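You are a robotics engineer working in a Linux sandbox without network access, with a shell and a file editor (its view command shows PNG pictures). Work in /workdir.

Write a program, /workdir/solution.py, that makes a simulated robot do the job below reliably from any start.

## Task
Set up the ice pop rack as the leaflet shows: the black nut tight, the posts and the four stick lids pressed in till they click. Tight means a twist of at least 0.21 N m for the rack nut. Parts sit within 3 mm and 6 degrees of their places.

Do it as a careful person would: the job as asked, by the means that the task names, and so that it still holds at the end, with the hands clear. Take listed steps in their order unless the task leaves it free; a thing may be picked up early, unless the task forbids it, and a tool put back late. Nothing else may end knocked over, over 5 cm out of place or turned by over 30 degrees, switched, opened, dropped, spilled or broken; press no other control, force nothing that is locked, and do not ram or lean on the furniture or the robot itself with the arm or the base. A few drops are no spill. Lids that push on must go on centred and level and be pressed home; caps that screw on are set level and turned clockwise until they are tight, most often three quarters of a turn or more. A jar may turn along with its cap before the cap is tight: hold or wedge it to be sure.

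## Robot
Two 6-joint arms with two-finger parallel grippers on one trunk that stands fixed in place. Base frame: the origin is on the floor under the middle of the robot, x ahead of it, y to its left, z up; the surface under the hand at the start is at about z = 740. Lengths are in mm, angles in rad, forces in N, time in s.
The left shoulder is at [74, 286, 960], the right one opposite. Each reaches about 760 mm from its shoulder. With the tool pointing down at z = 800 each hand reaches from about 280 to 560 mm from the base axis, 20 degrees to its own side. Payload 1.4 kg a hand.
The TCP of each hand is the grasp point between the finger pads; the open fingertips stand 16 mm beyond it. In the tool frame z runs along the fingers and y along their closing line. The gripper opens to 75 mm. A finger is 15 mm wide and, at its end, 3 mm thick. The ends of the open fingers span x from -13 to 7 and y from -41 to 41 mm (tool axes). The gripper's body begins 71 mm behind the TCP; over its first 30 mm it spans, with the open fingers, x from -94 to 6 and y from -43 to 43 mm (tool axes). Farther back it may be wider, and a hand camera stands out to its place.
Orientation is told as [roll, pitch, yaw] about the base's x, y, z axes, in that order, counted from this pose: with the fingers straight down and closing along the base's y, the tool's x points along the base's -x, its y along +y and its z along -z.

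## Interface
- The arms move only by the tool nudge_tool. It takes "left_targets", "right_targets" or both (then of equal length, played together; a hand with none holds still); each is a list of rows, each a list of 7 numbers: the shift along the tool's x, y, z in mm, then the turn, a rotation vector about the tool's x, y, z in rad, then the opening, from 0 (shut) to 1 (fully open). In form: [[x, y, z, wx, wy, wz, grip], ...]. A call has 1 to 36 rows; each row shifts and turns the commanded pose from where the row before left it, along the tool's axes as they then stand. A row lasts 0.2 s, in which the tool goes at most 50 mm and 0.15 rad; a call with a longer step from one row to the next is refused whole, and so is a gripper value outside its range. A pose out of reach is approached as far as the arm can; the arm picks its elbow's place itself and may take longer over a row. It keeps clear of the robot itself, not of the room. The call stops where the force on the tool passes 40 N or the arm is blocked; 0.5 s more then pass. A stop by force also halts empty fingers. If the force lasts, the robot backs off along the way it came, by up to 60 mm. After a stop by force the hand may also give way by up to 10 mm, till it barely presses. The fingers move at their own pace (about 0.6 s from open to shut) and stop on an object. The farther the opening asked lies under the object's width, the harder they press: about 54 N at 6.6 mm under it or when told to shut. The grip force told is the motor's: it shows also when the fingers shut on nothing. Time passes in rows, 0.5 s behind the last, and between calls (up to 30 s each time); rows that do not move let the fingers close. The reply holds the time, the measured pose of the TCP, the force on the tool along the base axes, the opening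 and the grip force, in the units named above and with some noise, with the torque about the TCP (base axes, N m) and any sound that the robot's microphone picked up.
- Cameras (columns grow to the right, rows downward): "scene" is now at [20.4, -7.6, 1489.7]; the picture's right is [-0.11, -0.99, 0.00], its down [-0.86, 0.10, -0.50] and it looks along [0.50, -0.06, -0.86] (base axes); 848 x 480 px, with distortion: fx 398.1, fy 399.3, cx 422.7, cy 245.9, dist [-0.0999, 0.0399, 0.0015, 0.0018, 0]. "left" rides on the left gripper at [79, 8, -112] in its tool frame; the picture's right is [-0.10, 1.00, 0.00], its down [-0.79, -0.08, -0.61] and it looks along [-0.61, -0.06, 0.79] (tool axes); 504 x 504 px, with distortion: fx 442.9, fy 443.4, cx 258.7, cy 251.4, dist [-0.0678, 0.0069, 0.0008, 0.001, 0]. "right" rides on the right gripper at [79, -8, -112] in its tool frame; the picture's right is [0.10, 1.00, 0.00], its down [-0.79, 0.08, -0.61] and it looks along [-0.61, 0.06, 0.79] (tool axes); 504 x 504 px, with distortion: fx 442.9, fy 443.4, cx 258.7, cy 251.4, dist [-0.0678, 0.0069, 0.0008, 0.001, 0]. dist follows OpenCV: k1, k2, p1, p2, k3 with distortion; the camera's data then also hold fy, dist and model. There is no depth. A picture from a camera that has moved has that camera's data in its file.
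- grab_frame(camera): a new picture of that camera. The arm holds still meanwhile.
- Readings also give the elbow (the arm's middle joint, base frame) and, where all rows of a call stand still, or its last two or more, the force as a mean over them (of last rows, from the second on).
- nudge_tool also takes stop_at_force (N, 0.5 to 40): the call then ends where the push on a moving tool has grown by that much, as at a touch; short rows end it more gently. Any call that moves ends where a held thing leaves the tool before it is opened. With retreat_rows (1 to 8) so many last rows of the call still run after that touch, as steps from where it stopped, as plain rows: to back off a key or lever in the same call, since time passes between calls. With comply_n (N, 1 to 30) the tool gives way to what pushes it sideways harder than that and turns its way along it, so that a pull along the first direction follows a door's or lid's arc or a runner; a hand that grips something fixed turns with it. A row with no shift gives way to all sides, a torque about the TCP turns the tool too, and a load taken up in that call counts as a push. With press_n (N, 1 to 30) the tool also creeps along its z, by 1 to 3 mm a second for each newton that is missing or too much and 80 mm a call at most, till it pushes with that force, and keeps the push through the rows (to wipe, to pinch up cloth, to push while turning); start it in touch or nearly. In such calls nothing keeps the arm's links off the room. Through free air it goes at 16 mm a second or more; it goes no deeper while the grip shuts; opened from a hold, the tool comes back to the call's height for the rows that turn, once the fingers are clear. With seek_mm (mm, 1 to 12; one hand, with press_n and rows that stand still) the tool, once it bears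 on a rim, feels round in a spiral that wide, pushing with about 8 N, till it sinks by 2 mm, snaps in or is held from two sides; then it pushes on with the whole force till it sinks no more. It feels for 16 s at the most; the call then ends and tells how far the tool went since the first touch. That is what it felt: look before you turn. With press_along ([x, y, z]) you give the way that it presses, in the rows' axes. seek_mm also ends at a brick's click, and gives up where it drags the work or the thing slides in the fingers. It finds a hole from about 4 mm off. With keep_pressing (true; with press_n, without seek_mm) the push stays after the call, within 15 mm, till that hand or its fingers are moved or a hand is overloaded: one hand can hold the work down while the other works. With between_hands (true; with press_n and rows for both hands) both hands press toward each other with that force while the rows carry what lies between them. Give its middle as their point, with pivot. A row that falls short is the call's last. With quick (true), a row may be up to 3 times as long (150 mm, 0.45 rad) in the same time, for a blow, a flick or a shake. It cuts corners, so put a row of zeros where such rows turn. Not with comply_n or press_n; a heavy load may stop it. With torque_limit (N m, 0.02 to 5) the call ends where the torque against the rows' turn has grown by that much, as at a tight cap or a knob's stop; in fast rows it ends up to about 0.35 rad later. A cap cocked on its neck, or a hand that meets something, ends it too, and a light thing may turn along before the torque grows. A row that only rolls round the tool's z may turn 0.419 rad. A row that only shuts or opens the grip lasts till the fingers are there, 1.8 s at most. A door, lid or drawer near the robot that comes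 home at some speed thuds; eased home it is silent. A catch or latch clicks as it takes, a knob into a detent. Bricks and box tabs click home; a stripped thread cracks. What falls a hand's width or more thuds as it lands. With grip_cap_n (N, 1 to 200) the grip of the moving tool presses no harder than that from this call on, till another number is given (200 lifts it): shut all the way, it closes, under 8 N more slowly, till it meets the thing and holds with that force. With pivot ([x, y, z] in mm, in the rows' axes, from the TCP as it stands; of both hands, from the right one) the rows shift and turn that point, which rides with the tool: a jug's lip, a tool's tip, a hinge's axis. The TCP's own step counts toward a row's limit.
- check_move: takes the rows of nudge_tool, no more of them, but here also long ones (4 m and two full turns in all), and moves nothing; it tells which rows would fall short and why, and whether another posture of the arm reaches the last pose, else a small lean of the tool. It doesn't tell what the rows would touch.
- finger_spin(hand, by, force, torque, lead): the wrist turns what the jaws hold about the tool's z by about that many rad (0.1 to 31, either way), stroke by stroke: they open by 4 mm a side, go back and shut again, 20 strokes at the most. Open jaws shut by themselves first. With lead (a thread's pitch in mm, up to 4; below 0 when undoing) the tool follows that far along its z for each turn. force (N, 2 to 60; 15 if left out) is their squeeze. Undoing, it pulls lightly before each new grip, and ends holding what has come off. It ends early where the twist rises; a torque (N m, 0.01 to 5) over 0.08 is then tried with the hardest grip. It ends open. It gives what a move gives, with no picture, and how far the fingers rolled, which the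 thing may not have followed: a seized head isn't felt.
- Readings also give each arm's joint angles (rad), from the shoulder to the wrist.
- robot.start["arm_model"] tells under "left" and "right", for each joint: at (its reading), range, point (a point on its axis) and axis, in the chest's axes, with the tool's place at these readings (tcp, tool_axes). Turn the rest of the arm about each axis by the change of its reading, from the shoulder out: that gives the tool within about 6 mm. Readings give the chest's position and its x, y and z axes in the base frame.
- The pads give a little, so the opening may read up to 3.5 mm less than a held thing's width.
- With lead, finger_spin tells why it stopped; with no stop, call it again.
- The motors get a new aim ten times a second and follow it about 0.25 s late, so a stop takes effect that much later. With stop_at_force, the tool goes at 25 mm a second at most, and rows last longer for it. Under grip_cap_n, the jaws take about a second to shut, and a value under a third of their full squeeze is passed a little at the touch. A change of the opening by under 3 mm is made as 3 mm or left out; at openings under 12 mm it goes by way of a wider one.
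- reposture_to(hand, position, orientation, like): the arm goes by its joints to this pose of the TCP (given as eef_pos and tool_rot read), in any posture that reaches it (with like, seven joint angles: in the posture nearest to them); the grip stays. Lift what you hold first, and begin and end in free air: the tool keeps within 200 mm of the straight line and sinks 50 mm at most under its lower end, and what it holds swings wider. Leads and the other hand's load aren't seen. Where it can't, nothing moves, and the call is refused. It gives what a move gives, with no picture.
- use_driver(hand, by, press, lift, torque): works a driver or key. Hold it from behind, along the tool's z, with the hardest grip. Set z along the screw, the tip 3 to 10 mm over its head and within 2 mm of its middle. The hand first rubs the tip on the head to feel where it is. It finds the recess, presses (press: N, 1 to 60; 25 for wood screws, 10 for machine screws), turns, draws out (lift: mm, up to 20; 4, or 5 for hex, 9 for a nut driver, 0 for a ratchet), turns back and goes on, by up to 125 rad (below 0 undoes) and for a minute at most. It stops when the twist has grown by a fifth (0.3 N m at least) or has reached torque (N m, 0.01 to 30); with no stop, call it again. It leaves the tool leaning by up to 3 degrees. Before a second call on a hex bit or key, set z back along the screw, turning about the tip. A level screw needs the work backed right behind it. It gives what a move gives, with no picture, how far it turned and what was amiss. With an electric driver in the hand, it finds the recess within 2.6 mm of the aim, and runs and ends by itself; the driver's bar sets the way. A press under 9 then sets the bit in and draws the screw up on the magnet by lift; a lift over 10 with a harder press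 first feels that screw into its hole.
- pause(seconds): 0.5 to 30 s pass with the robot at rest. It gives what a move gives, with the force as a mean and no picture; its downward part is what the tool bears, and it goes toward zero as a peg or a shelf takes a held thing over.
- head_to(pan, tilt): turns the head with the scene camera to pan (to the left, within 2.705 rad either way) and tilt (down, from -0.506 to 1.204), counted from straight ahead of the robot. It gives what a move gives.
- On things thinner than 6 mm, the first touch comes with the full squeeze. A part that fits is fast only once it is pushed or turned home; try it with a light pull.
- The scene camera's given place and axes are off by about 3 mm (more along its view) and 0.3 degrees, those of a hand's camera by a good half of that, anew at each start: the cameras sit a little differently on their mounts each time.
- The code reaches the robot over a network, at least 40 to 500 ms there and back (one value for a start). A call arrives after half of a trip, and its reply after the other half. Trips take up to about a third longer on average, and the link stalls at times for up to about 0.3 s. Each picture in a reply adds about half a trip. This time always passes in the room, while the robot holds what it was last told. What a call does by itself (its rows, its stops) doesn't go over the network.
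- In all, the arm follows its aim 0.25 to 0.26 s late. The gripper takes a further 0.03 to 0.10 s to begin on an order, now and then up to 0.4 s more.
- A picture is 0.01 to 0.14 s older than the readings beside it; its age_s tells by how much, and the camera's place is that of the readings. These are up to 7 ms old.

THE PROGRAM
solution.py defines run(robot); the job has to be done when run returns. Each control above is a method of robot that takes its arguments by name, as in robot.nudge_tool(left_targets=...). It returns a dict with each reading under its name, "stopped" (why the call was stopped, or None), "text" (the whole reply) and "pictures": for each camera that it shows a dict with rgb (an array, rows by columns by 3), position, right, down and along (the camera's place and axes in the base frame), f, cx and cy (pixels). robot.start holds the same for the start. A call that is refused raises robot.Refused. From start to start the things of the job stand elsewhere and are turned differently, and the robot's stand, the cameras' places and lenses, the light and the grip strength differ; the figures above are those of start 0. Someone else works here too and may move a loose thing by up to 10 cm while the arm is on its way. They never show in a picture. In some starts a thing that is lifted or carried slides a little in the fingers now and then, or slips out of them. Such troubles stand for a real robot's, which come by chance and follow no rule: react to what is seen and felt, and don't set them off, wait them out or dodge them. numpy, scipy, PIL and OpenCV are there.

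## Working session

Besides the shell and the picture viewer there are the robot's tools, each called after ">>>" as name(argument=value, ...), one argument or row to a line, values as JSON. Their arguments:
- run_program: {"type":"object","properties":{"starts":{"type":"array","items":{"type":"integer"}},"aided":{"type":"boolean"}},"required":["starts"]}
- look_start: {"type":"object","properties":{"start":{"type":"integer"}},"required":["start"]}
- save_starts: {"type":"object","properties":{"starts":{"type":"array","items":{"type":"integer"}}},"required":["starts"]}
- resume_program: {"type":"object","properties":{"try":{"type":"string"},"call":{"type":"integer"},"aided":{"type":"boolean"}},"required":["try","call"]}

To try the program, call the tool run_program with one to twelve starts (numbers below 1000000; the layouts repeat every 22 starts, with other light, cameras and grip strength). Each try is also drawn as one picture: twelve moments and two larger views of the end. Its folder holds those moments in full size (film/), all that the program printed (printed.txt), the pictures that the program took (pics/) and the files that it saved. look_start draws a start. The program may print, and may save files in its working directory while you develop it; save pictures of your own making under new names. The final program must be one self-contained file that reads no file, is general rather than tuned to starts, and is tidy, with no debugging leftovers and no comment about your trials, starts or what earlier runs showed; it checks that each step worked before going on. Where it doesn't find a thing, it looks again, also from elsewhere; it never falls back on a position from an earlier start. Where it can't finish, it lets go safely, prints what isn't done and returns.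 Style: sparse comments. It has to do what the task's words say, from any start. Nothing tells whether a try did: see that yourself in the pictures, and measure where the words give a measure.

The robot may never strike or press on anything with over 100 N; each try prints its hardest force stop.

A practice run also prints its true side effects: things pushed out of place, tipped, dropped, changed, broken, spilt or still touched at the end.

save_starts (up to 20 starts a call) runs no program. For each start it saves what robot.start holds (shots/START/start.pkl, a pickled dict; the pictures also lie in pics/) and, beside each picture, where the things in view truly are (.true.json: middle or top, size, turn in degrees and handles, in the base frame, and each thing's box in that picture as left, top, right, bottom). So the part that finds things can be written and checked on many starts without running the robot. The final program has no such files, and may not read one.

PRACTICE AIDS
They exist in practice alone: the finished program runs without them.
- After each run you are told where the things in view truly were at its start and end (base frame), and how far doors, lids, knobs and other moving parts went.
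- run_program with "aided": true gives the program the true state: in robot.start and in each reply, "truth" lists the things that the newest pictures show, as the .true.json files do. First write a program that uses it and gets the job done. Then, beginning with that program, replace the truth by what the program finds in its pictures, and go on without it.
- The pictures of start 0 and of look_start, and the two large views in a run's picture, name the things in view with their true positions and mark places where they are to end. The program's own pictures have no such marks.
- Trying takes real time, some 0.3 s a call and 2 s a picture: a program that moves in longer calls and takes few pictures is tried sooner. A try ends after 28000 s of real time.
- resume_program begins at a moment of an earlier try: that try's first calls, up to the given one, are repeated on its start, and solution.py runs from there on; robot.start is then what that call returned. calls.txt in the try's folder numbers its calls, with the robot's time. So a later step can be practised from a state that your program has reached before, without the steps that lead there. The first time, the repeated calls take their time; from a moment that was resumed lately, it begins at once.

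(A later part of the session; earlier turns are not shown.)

```bash
cd /workdir && cat src/a_geometry.py src/b_shapes.py
```

```text
"""Sets up the ice pop rack: posts, plate, nut, molds and lids, in the leaflet's order.

The hand cameras find the parts by fitting their shapes to edges; the same fits calibrate the arms.
Lengths are in mm, angles in rad, poses are 4 x 4 matrices.
"""

import heapq
from collections import namedtuple
from functools import cached_property

import cv2
import numpy as np
from scipy.spatial.transform import Rotation

TABLE = 740.0
DOWN = np.diag([-1.0, 1.0, -1.0, 1.0])
X, Y, Z = range(3)
rad = np.radians
norm = np.linalg.norm


class Setback(Exception):
    """A step did not work and has to be planned again."""


# ---------------------------------------------------------------- poses


def identity(shape):
    return np.broadcast_to(np.eye(4), shape + (4, 4)).copy()


def spin(axis, angle):
    m = identity(np.shape(angle))
    i, j = (axis + 1) % 3, (axis + 2) % 3
    m[..., i, i] = m[..., j, j] = np.cos(angle)
    m[..., j, i] = np.sin(angle)
    m[..., i, j] = -m[..., j, i]
    return m


def shift(x=0.0, y=0.0, z=0.0):
    m = identity(np.broadcast(x, y, z).shape)
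    m[..., X, 3], m[..., Y, 3], m[..., Z, 3] = x, y, z
    return m


def inv(m):
    out = identity(m.shape[:-2])
    out[..., :3, :3] = np.swapaxes(m[..., :3, :3], -1, -2)
    out[..., :3, 3:] = -out[..., :3, :3] @ m[..., :3, 3:]
    return out


def apply(m, points):
    if np.ndim(points) == 1:
        return m[..., :3, :3] @ points + m[..., :3, 3]
    return points @ np.swapaxes(m[..., :3, :3], -1, -2) + m[..., None, :3, 3]


def twist(v):
    """The pose with shift v[:3] and rotation vector v[3:]."""
    v = np.array(v, float)
    m = identity(v.shape[:-1])
    m[..., :3, :3] = Rotation.from_rotvec(v[..., 3:]).as_matrix()
    m[..., :3, 3] = v[..., :3]
    return m


def untwist(m):
    return np.concatenate([m[..., :3, 3], Rotation.from_matrix(m[..., :3, :3]).as_rotvec()], -1)


def apart(a, b):
    """Distance and angle between two poses."""
    v = untwist(inv(a) @ b)
    return norm(v[..., :3], axis=-1), norm(v[..., 3:], axis=-1)


def about(point, m):
    return shift(*point) @ m @ shift(*-np.asarray(point))


def unit(v):
    return v / (norm(v, axis=-1, keepdims=True) + 1e-9)


def align(a, b):
    """The least turn that takes the direction a to b."""
    axis = np.cross(a, b)
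    return twist([0, 0, 0, *unit(axis) * np.arctan2(norm(axis), np.dot(a, b))])


def heading(m):
    return np.arctan2(m[Y, X], m[X, X])


def lean(m):
    return np.arccos(np.clip(m[..., Z, Z], -1, 1))


def lattice(*axes):
    return [a.ravel() for a in np.meshgrid(*axes, indexing="ij")]


# ---------------------------------------------------------------- arm kinematics

UPPER_ARM, FOREARM, ELBOW_BEND, WRIST_DROP = 264.0, np.hypot(245, 60), np.arctan2(60, 245), 74.0
WRIST = np.array([-44.0, 0.0, -166.3])
JOINT_AXES = (Z, Y, Y, Y, X, Z)
LOW = np.array([-2.2, -1.2, ELBOW_BEND + 0.12, -1.535, 0.035, -2.059])
HIGH = np.array([1.9, 2.059, 2.9, 1.535, 3.106, 2.059])


def shoulder(side):
    return np.array([60.0, 300.0 * side, 960.0])


def chain(side, q):
    """The frames of the six joints and of the tool."""
    q = np.moveaxis(q, -1, 0)
    links = (
        spin(Z, -side * q[0]),
        shift(x=20) @ spin(Y, q[1]),
        shift(z=UPPER_ARM) @ spin(Y, q[2] - np.pi / 2),
        shift(245, 0, 60) @ spin(Y, q[3] - np.pi / 2),
        shift(z=-WRIST_DROP) @ spin(X, side * (q[4] - np.pi / 2)),
        spin(Z, side * q[5]),
        DOWN @ shift(*-WRIST),
    )
    frames = [shift(*shoulder(side))]
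    for link in links:
        frames.append(frames[-1] @ link)
    return np.stack(frames[1:], -3)


def joint_lines(side, frames):
    signs = (-side, 1, 1, 1, side, side)
    axes = np.stack([signs[j] * frames[..., j, :3, a] for j, a in enumerate(JOINT_AXES)], -2)
    return frames[..., :6, :3, 3], axes


def solve(side, pose):
    """Joint angles for tool poses; a pose out of reach gets an elbow angle under its range."""
    w = apply(pose, WRIST) - shoulder(side)
    azimuth = np.arctan2(w[..., Y], w[..., X])
    m = spin(Z, -azimuth) @ pose @ DOWN
    pitch = np.arctan2(m[..., 0, 2], m[..., 2, 2])
    roll = np.arcsin(np.clip(-m[..., 1, 2], -1, 1))
    yaw = np.arctan2(m[..., 1, 0], m[..., 1, 1])
    x = np.hypot(w[..., X], w[..., Y]) - 20 + WRIST_DROP * np.sin(pitch)
    z = w[..., Z] + WRIST_DROP * np.cos(pitch)
    cosine = (x * x + z * z - UPPER_ARM**2 - FOREARM**2) / (2 * UPPER_ARM * FOREARM)
    elbow = np.arccos(np.clip(cosine, -1, 1))
    q2 = np.arctan2(x, z) - np.arctan2(FOREARM * np.sin(elbow), UPPER_ARM + FOREARM * np.cos(elbow))
    q3 = elbow + ELBOW_BEND - (cosine > 1)
    q4 = (pitch - q2 - q3) % (2 * np.pi) - np.pi
    return np.stack([-side * azimuth, q2, q3, q4, np.pi / 2 + side * roll, side * yaw], -1)


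def slack(q):
    return np.minimum(q - LOW, HIGH - q).min(-1)


def gravity_torques(side, q):
    """What the links' weight puts on the joints, in N m."""
    frames = chain(side, q)
    p, axes = joint_lines(side, frames)
    hand = apply(frames[..., 6, :, :], np.array([-35.0, 0, -100]))
    centres = [(p[..., j, :] + p[..., j + 1, :]) / 2 for j in (1, 2, 3)] + [p[..., 4, :], hand]
    torques = np.zeros(np.shape(q))
    for j, (centre, mass) in enumerate(zip(centres, (1.2, 1.0, 0.45, 0.4, 0.8)), 2):
        moment = np.cross(centre[..., None, :] - p, [0, 0, -0.00981 * mass])
        torques[..., :j] += (moment * axes).sum(-1)[..., :j]
    return torques


# ---------------------------------------------------------------- shapes

RING = 24

# A prism or cone along z; a section is a radius or (half length, half width, corner radius).
Block = namedtuple("Block", "z0 z1 section top x y hole", defaults=(None, 0.0, 0.0, False))


def half_sizes(section):
    return np.array((section,) * 3 if np.isscalar(section) else section, float)


def ring(section):
    a, b, r = half_sizes(section)
    n = RING // 4
    if a == b == r:
        t, a, b, r = (np.arange(n) + 0.5) / n * np.pi / 2, *[r * 1.005] * 3
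    else:
        t = np.linspace(0, np.pi / 2, n)
    quarter = np.c_[a - r + r * np.cos(t), b - r + r * np.sin(t)]
    return np.vstack([quarter, quarter[::-1] * [-1, 1], -quarter, quarter[::-1] * [1, -1]])


def moved(blocks, x, z):
    return [b._replace(z0=b.z0 + z, z1=b.z1 + z, x=b.x + x) for b in blocks]


def hole(z0, z1, section, x=0.0, y=0.0):
    return Block(z0, z1, section, None, x, y, True)


def tube(z0, z1, outer, inner, x=0.0, y=0.0):
    return [Block(z0, z1, outer, None, x, y), hole(z0, z1, inner, x, y)]


Outline = namedtuple("Outline", "points tangents middles weights")


class Shape:
    def __init__(self, blocks):
        self.blocks = blocks
        self.holes = np.array([b.hole for b in blocks])
        self.rings = np.array([
            [np.c_[ring(section) + (b.x, b.y), np.full(RING, z)]
             for z, section in ((b.z0, b.section), (b.z1, b.top or b.section))]
            for b in blocks
        ])
        low, high = self.rings[:, 0], self.rings[:, 1]
        sides = unit(np.cross(np.roll(low + high, -1, 1) - low - high, high - low))
        caps = np.broadcast_to([[0, 0, -1.0], [0, 0, 1.0]], (len(blocks), 2, 3))
        self.normals = np.concatenate([sides, caps], 1)
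        self.offsets = np.c_[(sides * low).sum(-1), -low[:, 0, Z], high[:, 0, Z]]
        self.middles = self.rings.mean((1, 2))
        self.radii = norm(self.rings - self.middles[:, None, None], axis=-1).max((1, 2))
        self.hulls = self.rings[~self.holes].reshape(-1, 2 * RING, 3)
        self.corners = self.hulls.reshape(-1, 3)
        self.middle = (self.corners.min(0) + self.corners.max(0)) / 2
        self.radius = norm(self.corners - self.middle, axis=1).max()

    def hides(self, points, eye):
        """Which points the shape hides from the eye."""
        rays = eye - points
        to_middle = self.middles - points[:, None]
        along = np.maximum(np.einsum("nsk,nk->ns", to_middle, unit(rays)), 0)
        n, s = np.nonzero(((to_middle**2).sum(-1) - along**2 < self.radii**2) & ~self.holes)
        height = np.einsum("mfk,mk->mf", self.normals[s], points[n]) - self.offsets[s] + 0.1
        slope = np.einsum("mfk,mk->mf", self.normals[s], rays[n])
        t = -height / np.where(np.abs(slope) < 1e-9, 1e-9, slope)
        enters = np.where(slope < 0, t, 0).max(1, initial=0)
        hidden = np.zeros(len(points), bool)
        hidden[n[enters < np.where(slope < 0, 1, t).min(1, initial=1)]] = True
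        return hidden

    def outline(self, eye, step):
        """Points on the edges that face the eye, step rad apart; creases weigh less than contours."""
        front = self.normals @ eye > self.offsets
        sides, caps, solid = front[:, None, :RING], front[:, RING:, None], ~self.holes[:, None, None]
        rims = np.where(solid, np.where(sides & caps, 0.4, sides | caps), 0.7 * caps)
        uprights = (sides != np.roll(sides, 1, -1)) & solid
        weights = np.concatenate([rims, uprights], 1)
        starts = np.concatenate([self.rings, self.rings[:, :1]], 1)[weights > 0]
        ends = np.concatenate([np.roll(self.rings, -1, 2), self.rings[:, 1:]], 1)[weights > 0]
        lengths = norm(unit(starts - eye) - unit(ends - eye), axis=1)
        total = np.cumsum(lengths)
        marks = np.arange(step / 2, total[-1], step)
        e = np.searchsorted(total, marks)
        points = ends[e] + (starts - ends)[e] * ((total[e] - marks) / lengths[e])[:, None]
        block = np.nonzero(weights)[0][e]
        middles = np.where(self.holes[block, None], 2 * points - self.rings[block, 1].mean(1), self.middles[block])
        return Outline(points, unit(ends - starts)[e], middles, weights[weights > 0][e])

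    @cached_property
    def slices(self):
        """The blocks cut into short pieces."""
        pieces = []
        for low, high in self.rings[~self.holes]:
            cuts = np.linspace(low, high, int((high[0, Z] - low[0, Z]) / 9) + 2)
            pieces += [np.vstack(pair) for pair in zip(cuts, cuts[1:])]
        return np.array(pieces)

    @cached_property
    def balls(self):
        """Small balls (x, y, z, radius) on the skin."""
        points = []
        for piece in self.slices.reshape(-1, RING, 3):
            for a, b in zip(piece, np.roll(piece, -1, 0)):
                points += list(np.linspace(a, b, int(norm(b - a) / 8) + 1, endpoint=False))
        points = np.array(points)
        points = points[np.unique(np.round(points / 10), axis=0, return_index=True)[1]]
        return np.c_[points, np.full(len(points), 1.0)]


BOTH = (-1, 1)
POST_X, ROUND_X, FLAT_X = 142.0, 54.0, 103.0
BOARD = 7.7
HOLDERS = ((0.0, -80.0), (-50.0, -80.0))

SHAPES = {kind: Shape(blocks) for kind, blocks in {
    "base": [Block(0, BOARD, (165, 55, 14.4)), Block(BOARD, 88, 7.7), Block(88, 106, 3.9)]
    + [b for s in BOTH for b in tube(BOARD, 21, 12, 6.4, s * POST_X)],
    "plate": tube(0, 5, (156, 28, 8.7), 4.5) + [
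        hole(0, 5, section, s * x) for s in BOTH
        for x, section in ((POST_X, 4.9), (ROUND_X, 16.5), (FLAT_X, (11.5, 20.3, 0.3)))],
    "plate rest": [Block(0, 5, (100, 6, 0.3))] + [Block(0, 14, (5, 28, 0.3), x=80 * s) for s in BOTH],
    "mold board": [Block(0, BOARD, (80, 125, 12.4))]
    + [b for s in BOTH for b in tube(BOARD, 29.6, 19, 15.8, 39 * s, 79.2)]
    + [b for s in BOTH for b in tube(BOARD, 29.6, (14, 23, 0.3), (10, 19, 0.3), 38 * s)]
    + [b for at in HOLDERS for b in tube(BOARD, 19.5, 9.5, 6.5, *at)],
    "lid board": [Block(0, BOARD, (75, 95, 12))]
    + [b for s in BOTH for t in BOTH for b in tube(BOARD, 66, 10.9, 6.3, 36 * s, 48 * t)],
    "post": [Block(0, 11, 5.9), Block(11, 78, 8.8), Block(78, 87.5, 4.4)],
    "nut": tube(0, 22, 14.4, 4.3),
    "round mold": [Block(0, 76, 12.3, 16.5), *tube(76, 88, 20, 14.2)],
    "flat mold": [Block(0, 76, (8, 16.4, 3.5), (11.4, 19.6, 3.5)), *tube(76, 88, (15, 23, 5), (9, 17.4, 1))],
    "round lid": [Block(-50, 1.3, 3.1), Block(1.3, 7.2, 13), Block(7.2, 11, 21), Block(11, 50, 7)],
    "flat lid": [Block(-50, 1.3, (1.5, 5.2, 1)), Block(1.3, 7.2, (8, 17, 0.6)),
                 Block(7.2, 11, (16, 25, 6.8)), Block(11, 50, (3.3, 9.2, 2))],
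}.items()}

# A finger from its tip back: z, x of its back edge, thickness. Its front edge is at x = 8.
FINGER = np.array([(16, -7, 3), (10, -13, 4.5), (0, -22, 7), (-20, -40, 12.5), (-38, -65, 18), (-50, -100, 22),
                   (-62, -100, 26)], float)


def finger_balls():
    balls = []
    for z in (14.5, 10, 4, -3, -12, -23, -36, -51):
        back, thickness = (np.interp(-z, -FINGER[:, 0], FINGER[:, k]) for k in (1, 2))
        r = thickness / 2
        count = int((8 - back) / max(7, 2 * r)) + 2
        balls += [(x, r, z, r) for x in np.linspace(back + r, 8 - r, count)]
    return np.array(balls)


FINGER_BALLS = finger_balls()
HAND_BALLS = np.array(
    [(x, y, -74, 12) for x in (-84, -63, -42, -21, -1) for y in (-35, -12, 12, 35)]
    + [(-44, 0, z, 31) for z in (-112, -140, -170)] + [(-80, y, -98, 15) for y in (-18, 18)]
    + [(x, 0, -122, 9) for x in (0, 20, 40, 60)] + [(88, y, -122, 17) for y in (-8, 8)], float)
ARM_BALLS = ((2, (150, 0, 55), 34), (2, (200, 0, 60), 34), (3, (0, 0, 0), 42), (3, (66, 0, -WRIST_DROP), 36))


def hand_balls(width):
    finger = FINGER_BALLS + [0, width / 2, 0, 0]
    return np.vstack([finger, finger * [1, -1, 1, 1], HAND_BALLS])


def carry(pose, balls):
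    points = apply(pose, balls[:, :3])
    return np.concatenate([points, np.broadcast_to(balls[:, 3:], points.shape[:-1] + (1,))], -1)
```

```bash
cd /workdir && cat src/c_arm.py src/d_space.py
```

```text
# ---------------------------------------------------------------- arms

OPEN = 75.0
PARKED = np.array([-0.9, -0.1, 1.9, 1.2, np.pi / 2, 0.0])

# How an arm truly differs from its readings: its mount, joint zeros, sag under weight, the camera's
# mount, and a remainder that holds only near the posture of the last picture.
MOUNT, ZEROS, SAG, LENS, LOCAL = slice(0, 6), slice(6, 12), slice(12, 16), slice(16, 22), slice(22, 28)
ERROR_MEAN = np.r_[0, 0, 0, 0, -0.012, 0, np.zeros(6), 0.0007, 0.002, 0.009, 0.016, 0, 0, -1, np.zeros(9)]
ERROR_SPREAD = np.r_[11, 8, 8, rad([0.4, 0.5, 0.4]), rad([0.7, 0.7, 0.7, 3.2, 3.2, 3.2]), 0.0005, 0.002, 0.005, 0.008,
                     1.2, 1.2, 1.2, rad([0.2] * 3), 0.7, 0.7, 0.7, rad([0.16] * 3)]
JOINT_GIVE = rad([0.13, 0.13, 0.13, 3.5, 3.5, 3.5])  # per N m


def camera_pose(picture):
    u, _, v = np.linalg.svd(np.c_[picture["right"], picture["down"], picture["along"]])
    pose = shift(*picture["position"])
    pose[:3, :3] = u @ v
    return pose


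def straight(a, b):
    """Closely spaced poses from a to b."""
    v = untwist(inv(a) @ b)
    return a @ twist(np.linspace(0, 1, int(max(norm(v[:3]) / 2, norm(v[3:]) / 0.006)) + 25)[:, None] * v)


def between(a, b, step):
    return np.linspace(a, b, int(np.abs(b - a).max() / step) + 2)


class Arm:
    def __init__(self, robot, name):
        self.robot, self.name, self.side = robot, name, 1 if name == "left" else -1
        self.heard = ""
        self.read(robot.start)
        self.aim, self.opening = self.pose, OPEN
        self.lens = robot.start["pictures"][name]
        self.lens_mount = inv(self.pose) @ camera_pose(self.lens)
        self.error, self.anchor = ERROR_MEAN.copy(), self.q

    def read(self, reply):
        self.pose = shift(*reply[self.name + "_eef_pos"])
        self.pose[:3, :3] = Rotation.from_euler("xyz", reply[self.name + "_tool_rot"]).as_matrix() @ DOWN[:3, :3]
        self.q = solve(self.side, self.pose)
        self.force = np.array(reply[self.name + "_ft_force"], float)
        self.torque = np.array(reply[self.name + "_torque"], float)
        self.width = reply[self.name + "_grip_width"]
        self.stopped = reply.get("stopped") or ""
        self.heard += " ".join(line for line in reply.get("text", "").split("\n") if line.startswith("heard"))

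    def mount(self):
        return about(shoulder(self.side), twist(self.error[MOUNT]))

    def sag(self, q):
        return np.r_[0, self.error[SAG], 0] * gravity_torques(self.side, q)

    def frames(self, q):
        return self.mount() @ chain(self.side, q + self.error[ZEROS])

    def nearness(self, q):
        return np.exp(-norm(q - self.anchor) / 0.8)

    def local(self, q):
        return self.lens_mount @ twist(self.nearness(q) * self.error[LOCAL]) @ inv(self.lens_mount)

    def tool(self, q=None):
        """The true pose of the tool at the joint readings q."""
        q = self.q if q is None else q
        return self.frames(q + self.sag(q))[6] @ self.local(q)

    def eye(self):
        """The camera's pose in the tool's frame."""
        return self.lens_mount @ twist(self.error[LENS])

    def rough_joints(self, tools):
        return solve(self.side, inv(self.mount()) @ tools) - self.error[ZEROS]

    def joints(self, tool):
        """The joint readings at which the tool truly has this pose."""
        q = self.rough_joints(tool)
        for _ in range(2):
            q = self.rough_joints(tool @ inv(self.local(q))) - self.sag(q)
        return q

    def balls(self, q, hand):
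        """Balls round the forearm and wrist, and those of hand (given in the tool's frame)."""
        frames = self.frames(q)
        parts = [carry(frames[..., k, :, :], np.array([[*at, r]])) for k, at, r in ARM_BALLS]
        return np.concatenate(parts + [carry(frames[..., 6, :, :], hand)], -2)

    def play(self, poses, **options):
        """Commands these read poses, one to a row. False if the move was stopped."""
        for first in range(0, len(poses), 36):
            goals = np.array(poses[first:first + 36])
            steps = untwist(inv(np.array([self.aim, *goals[:-1]])) @ goals)
            rows = [[*step, self.opening / OPEN] for step in steps.tolist()]
            self.read(self.robot.nudge_tool(**{self.name + "_targets": rows}, **options))
            self.aim = self.pose if self.stopped else goals[-1]
            if self.stopped:
                return False
        return True

    def follow(self, poses, step, **options):
        """Goes along closely spaced read poses, by at most step mm a row, and eases in and out."""
        distance, angle = apart(poses[:-1], poses[1:])
        effort = np.r_[0, np.cumsum(np.maximum(distance, angle * 330))] / step
        if effort[-1] < 0.5:
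            return self.play(poses[-1:], **options)
        shares = np.cumsum([0.5] + [1] * int(np.ceil(max(effort[-1] - 1.4, 0))) + [0.6, 0.3])
        marks = np.searchsorted(effort, effort[-1] * shares / shares[-1] - 1e-9)
        return self.play(poses[np.minimum(marks, len(poses) - 1)], **options)

    def travel(self, route):
        self.aim = self.pose
        legs = [between(a, b, 0.004) for a, b in zip([self.q, *route], route)]
        return self.follow(chain(self.side, np.vstack(legs))[:, 6], 42)

    def reading_for(self, tool):
        return chain(self.side, self.joints(tool))[6]

    def slide(self, tool, step=20, **options):
        """Leads the command straight to a true pose, whatever holds the tool back."""
        return self.follow(straight(self.aim, self.reading_for(tool)), step, **options)

    def reach(self, tool, step=20, within=None):
        """Goes straight to a true pose in free air, and corrects until it is that close."""
        for _ in range(4 if within else 1):
            self.aim = self.pose
            if not self.slide(tool, step):
                return False
            distance, angle = apart(self.tool(), tool)
            if within and distance + 90 * angle < within:
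                break
        return distance < 8

    def grip(self, opening, **options):
        self.opening = float(np.clip(opening, 0, OPEN))
        self.play([self.aim], **options)

    def yielding(self, q, force):
        """How far the joints give when the tool pushes with this force."""
        frames = chain(self.side, q)
        points, axes = joint_lines(self.side, frames)
        return JOINT_GIVE * (np.cross(frames[..., 6:, :3, 3] - points, force) * axes).sum(-1) / 1000


# ---------------------------------------------------------------- free space

CELL = 2.5
CORNER = np.array([-120.0, -880.0])
GRID = (440, 704)
CELLS = np.stack(np.meshgrid(*[np.arange(n) * CELL + c for n, c in zip(GRID, CORNER)], indexing="ij"), -1)
GROWTH = [cv2.getStructuringElement(shape, (3, 3)) for shape in (cv2.MORPH_RECT, cv2.MORPH_CROSS)]


def cell_of(points):
    index = ((points[..., :2] - CORNER) / CELL + 0.5).astype(np.int32)
    return np.clip(index[..., 0], 0, GRID[0] - 1), np.clip(index[..., 1], 0, GRID[1] - 1)


def robot_heights():
    x, y = CELLS[..., X], CELLS[..., Y]
    heights = np.full(GRID, TABLE, np.float32)
    heights[(x < 160) & (np.abs(y) < 445)] = 858
    heights[np.hypot(x - 60, np.abs(y) - 300) < 55] = 1010
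    heights[np.hypot(x + 30, y) < 70] = 1600
    return heights


def stamp(heights, shape, pose):
    """Raises the height map to the top of a shape."""
    pieces = apply(pose, shape.slices.reshape(-1, 3)).reshape(shape.slices.shape)
    layer = np.zeros(GRID, np.float32)
    for piece in pieces[np.argsort(pieces[..., Z].max(1))]:
        hull = cv2.convexHull(np.int32((piece[:, 1::-1] - CORNER[::-1]) / CELL * 16))
        cv2.fillConvexPoly(layer, hull, float(piece[:, Z].max()), shift=4)
    return np.maximum(heights, layer)


class Space:
    """A height map of the obstacles, grown sideways in steps of one cell."""

    def __init__(self, heights):
        levels = [np.int16(np.round(heights * 10))]
        for k in range(26):
            levels.append(cv2.dilate(levels[-1], GROWTH[k % 2]))
        self.levels = np.array(levels)

    def gap(self, balls, margin):
        """The least height of the balls over whatever lies within margin of them."""
        level = np.minimum((balls[..., 3] + margin) / CELL + 0.3, len(self.levels) - 1).astype(np.int32)
        return (balls[..., Z] - balls[..., 3] - self.levels[(level, *cell_of(balls))] / 10).min(-1)

    def in_sight(self, points, eyes):
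        rise = np.array([12.0, 25, 40, 60, 80, 105, 130])[:, None]
        rays = (eyes - points)[..., None, :]
        steps = points[..., None, :] + rays * rise / np.maximum(rays[..., Z:], 150)
        return (steps[..., Z] * 10 > self.levels[0][cell_of(steps)]).all(-1)

    def route(self, arm, goal, hand, rng):
        """Postures that lead the arm to goal, clear of the obstacles; None if there are none."""
        ends = np.array([arm.q, goal])
        nodes = list(ends)
        for q in ends:
            tool = arm.frames(q)[6]
            inward = unit((shoulder(arm.side) - tool[:3, 3]) * [1, 1, 0])
            high = np.array([q[0], 0.1, 1.45, 0.9, np.pi / 2, q[5]])
            nodes += [q + share * (high - q) for share in (0.25, 0.5, 1)]
            nodes += [arm.rough_joints(shift(*inward * pull + [0, 0, up]) @ tool)
                      for up, pull in ((35, 0), (80, 0), (80, 50), (140, 30))]
        for margin, extra in ((14, 0), (14, 14), (7, 14)):
            nodes += [ends[rng.integers(2)] + rng.normal(0, 0.3, 6) for _ in range(extra)]
            usable = nodes[:2] + [q for q in nodes[2:] if slack(q) > 0.05 and self.gap(arm.balls(q, hand), margin) > margin]
            route = self.cheapest(arm, usable, hand, margin)
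            if route:
                return route
        return None

    def cheapest(self, arm, nodes, hand, margin):
        ends = arm.balls(np.array(nodes[:2]), hand)
        tight = np.minimum(self.gap(ends[:, :, None], 0), 0) - 0.5

        def free(a, b):
            balls = arm.balls(between(a, b, 0.025), hand)
            moved_by = norm(balls[:, None, :, :3] - ends[..., :3], axis=-1)
            needed = np.minimum((0.25 * moved_by - 2).min(1), margin)
            least = (0.25 * moved_by - 2 + tight).min(1)
            return (self.gap(balls[:, :, None], np.maximum(needed, 0)[..., None]) > np.minimum(least, margin)).all()

        def cost(a, b):
            return norm((nodes[a] - nodes[b]) * [1.5, 1.2, 1, 0.8, 0.8, 0.6]) + 0.15

        queue, settled = [(0.0, 0.0, (0,))], set()
        while queue:
            _, spent, path = heapq.heappop(queue)
            at = path[-1]
            if at in settled or (len(path) > 1 and not free(nodes[path[-2]], nodes[at])):
                continue
            if at == 1:
                return [nodes[k] for k in path[1:]]
            settled.add(at)
            for k in set(range(len(nodes))) - settled:
                total = spent + cost(at, k)
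                heapq.heappush(queue, (total + (cost(k, 1) if k != 1 else 0), total, path + (k,)))
        return None
```

```bash
cd /workdir && cat dev/x_look.py; cat dev/build.sh; cat dev/truth.py
```

```text
def project(lens, points):
    k1, k2, p1, p2 = lens["dist"][:4]
    depth = np.maximum(points[..., Z], 1)
    x, y = np.clip(points[..., X] / depth, -1.5, 1.5), np.clip(points[..., Y] / depth, -1.5, 1.5)
    r = x * x + y * y
    gain = 1 + r * (k1 + k2 * r)
    return np.stack([lens["f"] * (x * gain + 2 * p1 * x * y + p2 * (r + 2 * x * x)) + lens["cx"],
                     lens["fy"] * (y * gain + p1 * (r + 2 * y * y) + 2 * p2 * x * y) + lens["cy"]], -1)
def clear_pixels(arm, width, border):
    mask = np.ones(arm.lens["rgb"].shape[:2], np.uint8)
    for s in BOTH:
        corners = np.array([(x, s * (width / 2 + y), z) for z, back, t in FINGER for x in (8, back) for y in (0, t)])
        hull = cv2.convexHull(np.int32(project(arm.lens, apply(inv(arm.eye()), corners))))
        cv2.fillConvexPoly(mask, hull, 0)
    mask[378:] = 0
    return cv2.erode(mask, np.ones((2 * border + 1,) * 2), borderValue=0)
def lookup(image, uv):
    h, w = image.shape[:2]
    return image[np.clip(uv[..., 1] + 0.5, 0, h - 1).astype(int), np.clip(uv[..., 0] + 0.5, 0, w - 1).astype(int)]
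def vantages(arm, space, rng, count=5000):
    q = rng.uniform([-0.9, -0.5, 0.6, -0.6, 0.5, -1.9], [1.1, 1.1, 2.5, 1.45, 2.64, 1.9], (count, 6))
    eyes = arm.frames(q)[:, 6] @ arm.eye()
    keep = (eyes[:, Z, :3] @ [0, -0.15, 1] < -0.65) & (eyes[:, Z, 3] > 900)
    q, eyes = q[keep], eyes[keep]
    keep = space.gap(arm.balls(q, hand_balls(OPEN)), 25) > 25
    return q[keep], eyes[keep]
def sight(arm, eyes, points, space, border=22):
    local = apply(inv(eyes), points)
    seen = lookup(clear_pixels(arm, OPEN, border), project(arm.lens, local)) > 0
    e, p = np.nonzero(seen)
    seen[e, p] = space.in_sight(points[p], eyes[e, :3, 3])
    distance = norm(local, axis=-1)
    steepness = (eyes[:, None, Z, 3] - points[:, Z]) / distance
    return seen * np.minimum(330 / distance, 1) * np.clip(2.5 * steepness - 1, 0, 1)
def survey_plan(arms, rng, n):
    heights = np.maximum(robot_heights(), 880 * (CELLS[..., X] > 170)); heights[CELLS[..., X] > 600] = 1030
    blind, bare = Space(heights), Space(robot_heights())
    x, y = lattice(np.arange(200, 760, 40.), np.arange(-660, 640, 40.))
    points = np.c_[x, y, np.full(len(x), TABLE + 10)]
    points = points[np.hypot(x - 60, np.abs(y) - 300) < 690]
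    middle = (np.abs(points[:, X] - 440) < 130) & (np.abs(points[:, Y] + 50) < 230)
    pool = []
    for arm in arms:
        q, eyes = vantages(arm, blind, rng); pool.append((q, sight(arm, eyes, points, bare)))
    need = np.ones(len(points)); chosen = [[], []]
    for k in range(n):
        gains = [(s @ (need * middle if k < 2 else need)) * (k > 1 or k == a) for a, (q, s) in enumerate(pool)]
        a = int(np.argmax([g.max() for g in gains])); i = gains[a].argmax()
        chosen[a].append(pool[a][0][i]); need *= 1 - np.minimum(pool[a][1][i] * 1.2, .85)
        print(k, a, len(pool[a][0]), pool[a][0][i].round(2), round(gains[a][i], 1), need.mean().round(2), (need > .9).sum())
    for c in chosen:
        for k in range(1, len(c)):
            c[k:] = sorted(c[k:], key=lambda q: norm(q - c[k - 1]))
    return chosen, blind
def run(robot):
    import pickle, time
    t0 = time.time(); rng = np.random.default_rng(0); arms = [Arm(robot, n) for n in ("left", "right")]; log = []
    chosen, blind = survey_plan(arms, rng, 12)
    print('cpu', time.process_time())
    arms[1].travel([PARKED])
    for arm, qs in zip(arms, chosen):
        for q in qs + [PARKED]:
            if q is PARKED and arm is arms[1]: break
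            route = blind.route(arm, q, hand_balls(OPEN), rng); ok = arm.travel(route)
            print(arm.name, len(route), ok, arm.stopped, np.degrees(arm.q - q).round(2), arm.force)
            if q is PARKED: continue
            r = robot.grab_frame(camera=arm.name); pic = dict(r["pictures"][arm.name]); pic['rgb'] = cv2.imencode('.png', pic['rgb'])[1]
            log.append(dict(hand=arm.name, pic=pic, q=arm.q, width=arm.width, truth=r.get('truth')))
    st = {k: v for k, v in robot.start.items() if k != 'pictures'}; st['pictures'] = {n: {**robot.start['pictures'][n], 'rgb': cv2.imencode('.png', robot.start['pictures'][n]['rgb'])[1]} for n in ('left', 'right')}
    pickle.dump((st, log), open('survey.pkl', 'wb')); print('wall', t0, time.time() - t0)
cd /workdir; cat src/[a-z]_*.py $@ > solution.py; python -c "import solution" ; wc -l solution.py; date
import json,glob
def truth(s):
    out={}
    for f in glob.glob(f'/workdir/shots/{s}/pics/*.true.json'):
        for t in json.load(open(f))['things']: out[t['name'],tuple(t['centre'])]=t
    return sorted(out.values(),key=lambda t:t['name'])
```

>>> run_program(
  starts=[0,1,2,3,4,5,6,7,8,9,10,11],
  aided=true,
)

```text
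start 0: the program ran to its end; ended at 49 s after 26 calls; force stops 0; side effects: none; picture: runs/010_start0/film.png
truly, at the start (base frame, mm): mold plate middle [564.0, -135.0, 756.0], turned -105.0 degrees; round pop mold middle [316.0, 114.0, 784.0], turned -27.0 degrees; round pop mold middle [506.0, 364.0, 784.0], turned -160.0 degrees; flat pop mold middle [623.0, 93.0, 784.0], turned -115.0 degrees; rack post middle [345.0, 265.0, 793.0], turned -90.0 degrees; rack post middle [345.0, 215.0, 793.0], turned -90.0 degrees; rack nut middle [300.0, -69.0, 751.0], turned -73.0 degrees; round stick lid middle [514.0, -555.0, 763.0], turned -112.0 degrees; flat stick lid middle [403.0, -340.0, 766.0], turned 90.0 degrees; flat stick lid middle [268.0, -371.0, 758.0], turned 10.0 degrees; rack base middle [420.0, -100.0, 793.0], turned -90.0 degrees; mold board middle [425.0, 215.0, 755.0], turned -90.0 degrees; plate rest middle [564.0, -135.0, 747.0], turned -105.0 degrees; lid board middle [425.0, -415.0, 773.0], turned -90.0 degrees
truly, at the end (base frame, mm): round pop mold middle [316.0, 114.0, 784.0], turned -27.0 degrees; round pop mold middle [506.0, 364.0, 784.0], turned -160.0 degrees; rack post middle [345.0, 265.0, 793.0], turned -90.0 degrees; rack post middle [345.0, 215.0, 793.0], turned -90.0 degrees; rack nut middle [300.0, -69.0, 751.0], turned -73.0 degrees; round stick lid middle [596.0, -332.0, 763.0], turned 20.0 degrees; mold board middle [425.0, 215.0, 755.0], turned -90.0 degrees; rack base middle [420.0, -100.0, 793.0], turned -90.0 degrees
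0 0 289 [ 0.92  0.32  1.26  1.36  2.07 -0.77] 33.9 0.88 372
1 1 257 [ 0.46 -0.2   2.15  0.91  1.66 -1.13] 18.0 0.83 351
2 0 289 [0.21 0.18 1.47 1.37 1.67 1.83] 49.0 0.7 268
3 1 257 [ 0.14 -0.48  2.02  1.24  2.23 -1.89] 48.9 0.57 188
4 1 257 [ 0.7   0.79  1.17  1.36  2.59 -1.83] 30.5 0.49 145
5 1 257 [ 0.98 -0.33  1.61  1.42  1.75 -0.99] 30.4 0.41 69
6 0 289 [-0.5   0.11  1.49  1.18  1.64 -1.46] 26.5 0.34 53
7 0 289 [1.03 0.39 1.01 1.22 1.2  1.08] 19.3 0.29 27
8 0 289 [-0.19  0.2   1.77  1.31  2.13 -1.55] 16.9 0.25 19
9 0 289 [0.37 0.34 1.19 1.33 1.3  1.18] 14.5 0.21 10
10 1 257 [1.04 0.53 1.05 1.34 1.27 1.21] 12.1 0.18 8
11 1 257 [-0.31 -0.46  1.82  1.4   1.89 -1.22] 11.4 0.15 8
cpu 0.859415387
left 1 True  [ 0.01  0.2  -0.46  0.27 -0.16  0.37] [-1.4  1.1 -0.9]
left 1 True  [-0.18  0.18  0.01 -0.8   0.21 -0.44] [ 0.5  0.  -0.2]
left 1 True  [-0.08 -0.02 -0.33  0.77 -0.07 -0.33] [0.5 0.1 0.3]
left 1 True  [-0.22  0.48 -0.62 -0.1   0.31 -0.23] [ 0.4 -0.2  0.5]
left 1 True  [ 0.11 -0.1   0.35 -0.28  0.01  0.65] [ 0.1  0.1 -0.9]
left 1 True  [ 0.05  0.7  -1.36  0.4  -0.24 -0.41] [0.9 0.1 0.7]
left 1 True  [-0.08 -0.26 -0.24  0.42  0.27  0.27] [ 0.9 -0.2  0.9]
right 1 True  [-0.2  -0.13  0.53 -0.53 -0.34 -0.05] [ 0.4 -1.1 -0.3]
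right 1 True  [-0.07  0.28 -0.05 -0.3  -0.32 -0.31] [0.7 0.3 0.8]
right 1 True  [ 0.24  0.21 -0.58  0.29  0.29  0.64] [-0.6 -0.3  0. ]
right 1 True  [-0.38 -0.36  0.35 -0.33 -0.2  -0.41] [ 0.6 -0.2  0.9]
right 1 True  [ 0.55  0.84 -1.59  1.75 -0.18  1.1 ] [-1.3 -1.4  0.5]
right 1 True  [-0.1  -1.62  2.95 -1.07 -0.04 -0.4 ] [-0.3 -2.7 -1.9]
wall 1798303415.5106754 111.14955282211304

start 1: the program ran to its end; ended at 54 s after 26 calls; force stops 0; side effects: none; picture: runs/010_start1/film.png
truly, at the start (base frame, mm): mold plate middle [555.0, -50.0, 756.0], turned -90.0 degrees; round pop mold middle [292.0, 161.0, 784.0], turned -115.0 degrees; round pop mold middle [441.0, 392.0, 784.0], turned 92.0 degrees; flat pop mold middle [623.0, 214.0, 784.0], turned -77.0 degrees; flat pop mold middle [381.0, 386.0, 784.0], turned 171.0 degrees; rack post middle [345.0, 315.0, 793.0], turned -90.0 degrees; rack post middle [345.0, 265.0, 793.0], turned -90.0 degrees; rack nut middle [310.0, 414.0, 751.0], turned 39.0 degrees; round stick lid middle [260.0, -248.0, 763.0], turned -77.0 degrees; flat stick lid middle [545.0, -239.0, 758.0], turned 146.0 degrees; flat stick lid middle [336.0, -265.0, 758.0], turned 61.0 degrees; rack base middle [420.0, -50.0, 793.0], turned -90.0 degrees; mold board middle [425.0, 265.0, 755.0], turned -90.0 degrees; plate rest middle [555.0, -50.0, 747.0], turned -90.0 degrees; lid board middle [425.0, -365.0, 773.0], turned -90.0 degrees
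truly, at the end (base frame, mm): mold plate middle [555.0, -50.0, 756.0], turned -90.0 degrees; round pop mold middle [292.0, 161.0, 784.0], turned -115.0 degrees; round pop mold middle [441.0, 392.0, 784.0], turned 92.0 degrees; flat pop mold middle [623.0, 214.0, 784.0], turned -77.0 degrees; flat pop mold middle [381.0, 386.0, 784.0], turned 171.0 degrees; rack post middle [345.0, 315.0, 793.0], turned -90.0 degrees; rack post middle [345.0, 265.0, 793.0], turned -90.0 degrees; rack nut middle [310.0, 414.0, 751.0], turned 39.0 degrees; round stick lid middle [260.0, -248.0, 763.0], turned -77.0 degrees; flat stick lid middle [336.0, -265.0, 758.0], turned 61.0 degrees; mold board middle [425.0, 265.0, 755.0], turned -90.0 degrees; rack base middle [420.0, -50.0, 793.0], turned -90.0 degrees
0 0 289 [ 0.92  0.32  1.26  1.36  2.07 -0.77] 34.0 0.88 371
1 1 258 [ 0.46 -0.2   2.15  0.91  1.66 -1.13] 18.0 0.83 350
2 1 258 [ 0.14 -0.48  2.02  1.24  2.23 -1.89] 49.3 0.69 270
3 0 289 [0.21 0.18 1.47 1.37 1.67 1.83] 49.1 0.57 187
4 1 258 [ 0.98 -0.33  1.61  1.42  1.75 -0.99] 30.4 0.49 111
5 1 258 [ 0.7   0.79  1.17  1.36  2.59 -1.83] 29.7 0.41 69
6 0 289 [ 0.53 -0.47  2.46  1.08  2.39 -1.39] 25.9 0.35 55
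7 0 289 [1.03 0.39 1.01 1.22 1.2  1.08] 19.4 0.29 29
8 0 289 [ 0.72  0.15  1.69  1.09  2.53 -1.72] 18.7 0.24 13
9 0 289 [0.37 0.34 1.19 1.33 1.3  1.18] 13.4 0.21 6
10 1 258 [1.04 0.53 1.05 1.34 1.27 1.21] 12.0 0.18 4
11 1 258 [-0.31 -0.46  1.82  1.4   1.89 -1.22] 11.4 0.15 4
cpu 0.968721751
left 1 True  [-0.02 -0.26  0.38 -0.41 -0.18 -0.01] [ 1.4 -1.6  0.5]
left 1 True  [ 0.25  0.33 -0.87  1.2   0.07  0.64] [ 0.3 -1.4  0.9]
left 1 True  [-0.45  0.97 -0.38 -1.18  0.27 -0.87] [ 0.6 -1.3  0.3]
left 1 True  [-0.2  -1.    1.3  -0.27  0.27 -0.34] [-1.7  1.2 -0.7]
left 1 True  [-0.06 -0.52  0.6  -0.37 -0.35  0.46] [ 0.6 -0.5  0.5]
left 1 True  [ 0.1   0.2   0.25 -0.78 -0.31 -0.19] [ 0.2  0.2 -0.2]
left 1 True  [ 0.04  0.09 -1.37  1.2   0.44  0.26] [-0.7 -0.6 -0.9]
right 1 True  [ 0.14  0.07 -0.65  0.6  -0.1   0.53] [-0.9 -0.4  0.8]
right 1 True  [ 0.47 -0.58  0.85 -0.21  0.16  0.01] [-0.1  0.5 -0.9]
right 1 True  [-0.11  0.05 -0.04 -0.19 -0.23 -0.14] [ 1.  -0.2  0.4]
right 1 True  [-0.1   0.12 -0.34  0.26 -0.28  0.15] [0.7 0.3 0.2]
right 1 True  [ 0.05 -0.77  1.55 -0.7  -0.13 -0.28] [-1.8 -1.7  0.4]
right 1 True  [-0.07  0.64 -0.3  -0.05  0.66 -0.3 ] [1.1 1.5 0.2]
wall 1798303337.3341334 136.33123064041138

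start 2: the program ran to its end; ended at 51 s after 26 calls; force stops 0; side effects: none; picture: runs/010_start2/film.png
truly, at the start (base frame, mm): mold plate middle [559.0, -5.0, 756.0], turned -94.0 degrees; round pop mold middle [293.0, 175.0, 784.0], turned 78.0 degrees; round pop mold middle [299.0, 16.0, 784.0], turned -139.0 degrees; flat pop mold middle [450.0, 154.0, 784.0], turned -160.0 degrees; flat pop mold middle [548.0, 411.0, 784.0], turned -99.0 degrees; rack post middle [345.0, 315.0, 793.0], turned -90.0 degrees; rack post middle [345.0, 265.0, 793.0], turned -90.0 degrees; rack nut middle [420.0, 396.0, 751.0], turned 149.0 degrees; round stick lid middle [631.0, -383.0, 757.0], turned 14.0 degrees; round stick lid middle [400.0, -489.0, 762.0], turned -180.0 degrees; flat stick lid middle [448.0, -286.0, 758.0], turned 161.0 degrees; flat stick lid middle [577.0, -471.0, 758.0], turned 27.0 degrees; rack base middle [420.0, -50.0, 793.0], turned -90.0 degrees; mold board middle [425.0, 265.0, 755.0], turned -90.0 degrees; plate rest middle [559.0, -5.0, 747.0], turned -94.0 degrees; lid board middle [491.0, -375.0, 773.0], turned -80.0 degrees
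truly, at the end (base frame, mm): mold plate middle [559.0, -5.0, 756.0], turned -94.0 degrees; round pop mold middle [293.0, 175.0, 784.0], turned 78.0 degrees; round pop mold middle [299.0, 16.0, 784.0], turned -139.0 degrees; flat pop mold middle [450.0, 154.0, 784.0], turned -160.0 degrees; flat pop mold middle [548.0, 411.0, 784.0], turned -99.0 degrees; rack post middle [345.0, 315.0, 793.0], turned -90.0 degrees; rack post middle [345.0, 265.0, 793.0], turned -90.0 degrees; rack nut middle [420.0, 396.0, 751.0], turned 149.0 degrees; round stick lid middle [631.0, -383.0, 757.0], turned 14.0 degrees; round stick lid middle [400.0, -489.0, 762.0], turned -180.0 degrees; flat stick lid middle [577.0, -471.0, 758.0], turned 27.0 degrees; rack base middle [420.0, -50.0, 793.0], turned -90.0 degrees; mold board middle [425.0, 265.0, 755.0], turned -90.0 degrees
0 0 290 [ 0.92  0.32  1.26  1.36  2.07 -0.77] 33.9 0.88 372
1 1 257 [ 0.46 -0.2   2.15  0.91  1.66 -1.13] 18.0 0.83 350
2 0 290 [0.21 0.18 1.47 1.37 1.67 1.83] 49.0 0.7 267
3 1 257 [ 0.14 -0.48  2.02  1.24  2.23 -1.89] 48.9 0.57 187
4 1 257 [ 0.7   0.79  1.17  1.36  2.59 -1.83] 30.5 0.49 144
5 1 257 [ 0.98 -0.33  1.61  1.42  1.75 -0.99] 29.9 0.41 69
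6 0 290 [-0.5   0.11  1.49  1.18  1.64 -1.46] 27.1 0.34 52
7 0 290 [1.03 0.39 1.01 1.22 1.2  1.08] 19.3 0.29 26
8 0 290 [-0.19  0.2   1.77  1.31  2.13 -1.55] 16.5 0.25 18
9 0 290 [0.37 0.34 1.19 1.33 1.3  1.18] 14.9 0.21 9
10 1 257 [1.04 0.53 1.05 1.34 1.27 1.21] 12.1 0.18 7
11 1 257 [-0.31 -0.46  1.82  1.4   1.89 -1.22] 11.5 0.15 7
cpu 1.013172995
left 1 True  [ 0.05  0.03 -0.19  0.08 -0.19  0.54] [ 1.1 -0.9  0.6]
left 1 True  [ 0.11  0.4  -1.12  0.56  0.35 -0.03] [ 1.3 -0.1  0. ]
left 1 True  [ 0.14  0.25  0.06  0.15  0.34 -0.37] [-0.4  0.  -1.5]
left 1 True  [-0.21  0.11 -0.82  0.35  0.31 -0.39] [-1.4  1.  -1.2]
left 1 True  [ 0.14  0.02 -0.34 -0.21  0.26  0.54] [-1.   1.2 -1. ]
left 1 True  [ 0.25  0.34 -0.05 -0.34  0.04 -0.12] [-0.4  0.3  0.7]
left 1 True  [-0.29  0.   -0.21  0.3   0.22 -0.06] [1.  0.6 0.1]
right 1 True  [-0.26 -0.2   0.35 -0.22 -0.21 -0.15] [1.2 0.7 0.7]
right 1 True  [ 0.06  0.2  -0.04  0.02 -0.14 -0.33] [-0.5 -0.2 -1.4]
right 1 True  [-0.28 -0.42  0.19  0.18 -0.27  0.03] [ 0.3 -0.5  1.3]
right 1 True  [ 0.03  0.08  0.   -0.07  0.11  0.25] [ 0.1  0.4 -0.7]
right 1 True  [ 0.15 -0.29  0.86 -0.81 -0.07 -0.21] [ 1.3  1.4 -0.1]
right 1 True  [-0.04  0.21 -0.18  0.34  0.2  -0.26] [1.3 0.7 1. ]
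wall 1798303334.4162 127.227454662323

start 3: the program ran to its end; ended at 59 s after 26 calls; force stops 0; side effects: none; picture: runs/010_start3/film.png
truly, at the start (base frame, mm): mold plate middle [477.0, -75.0, 756.0], turned -89.0 degrees; round pop mold middle [452.0, 160.0, 784.0], turned -85.0 degrees; round pop mold middle [269.0, 128.0, 784.0], turned 107.0 degrees; flat pop mold middle [493.0, 371.0, 792.0], turned -103.0 degrees; flat pop mold middle [256.0, -96.0, 784.0], turned -115.0 degrees; rack post middle [318.0, 369.0, 793.0], turned -94.0 degrees; rack post middle [315.0, 319.0, 793.0], turned -94.0 degrees; rack nut middle [231.0, 273.0, 751.0], turned 13.0 degrees; round stick lid middle [389.0, -271.0, 761.0], turned -140.0 degrees; round stick lid middle [567.0, -304.0, 763.0], turned -55.0 degrees; flat stick lid middle [298.0, -486.0, 758.0], turned -170.0 degrees; flat stick lid middle [270.0, -172.0, 758.0], turned 178.0 degrees; mold board middle [395.0, 313.0, 755.0], turned -94.0 degrees; rack base middle [370.0, -50.0, 793.0], turned -90.0 degrees; plate rest middle [477.0, -75.0, 747.0], turned -89.0 degrees; lid board middle [375.0, -365.0, 773.0], turned -90.0 degrees
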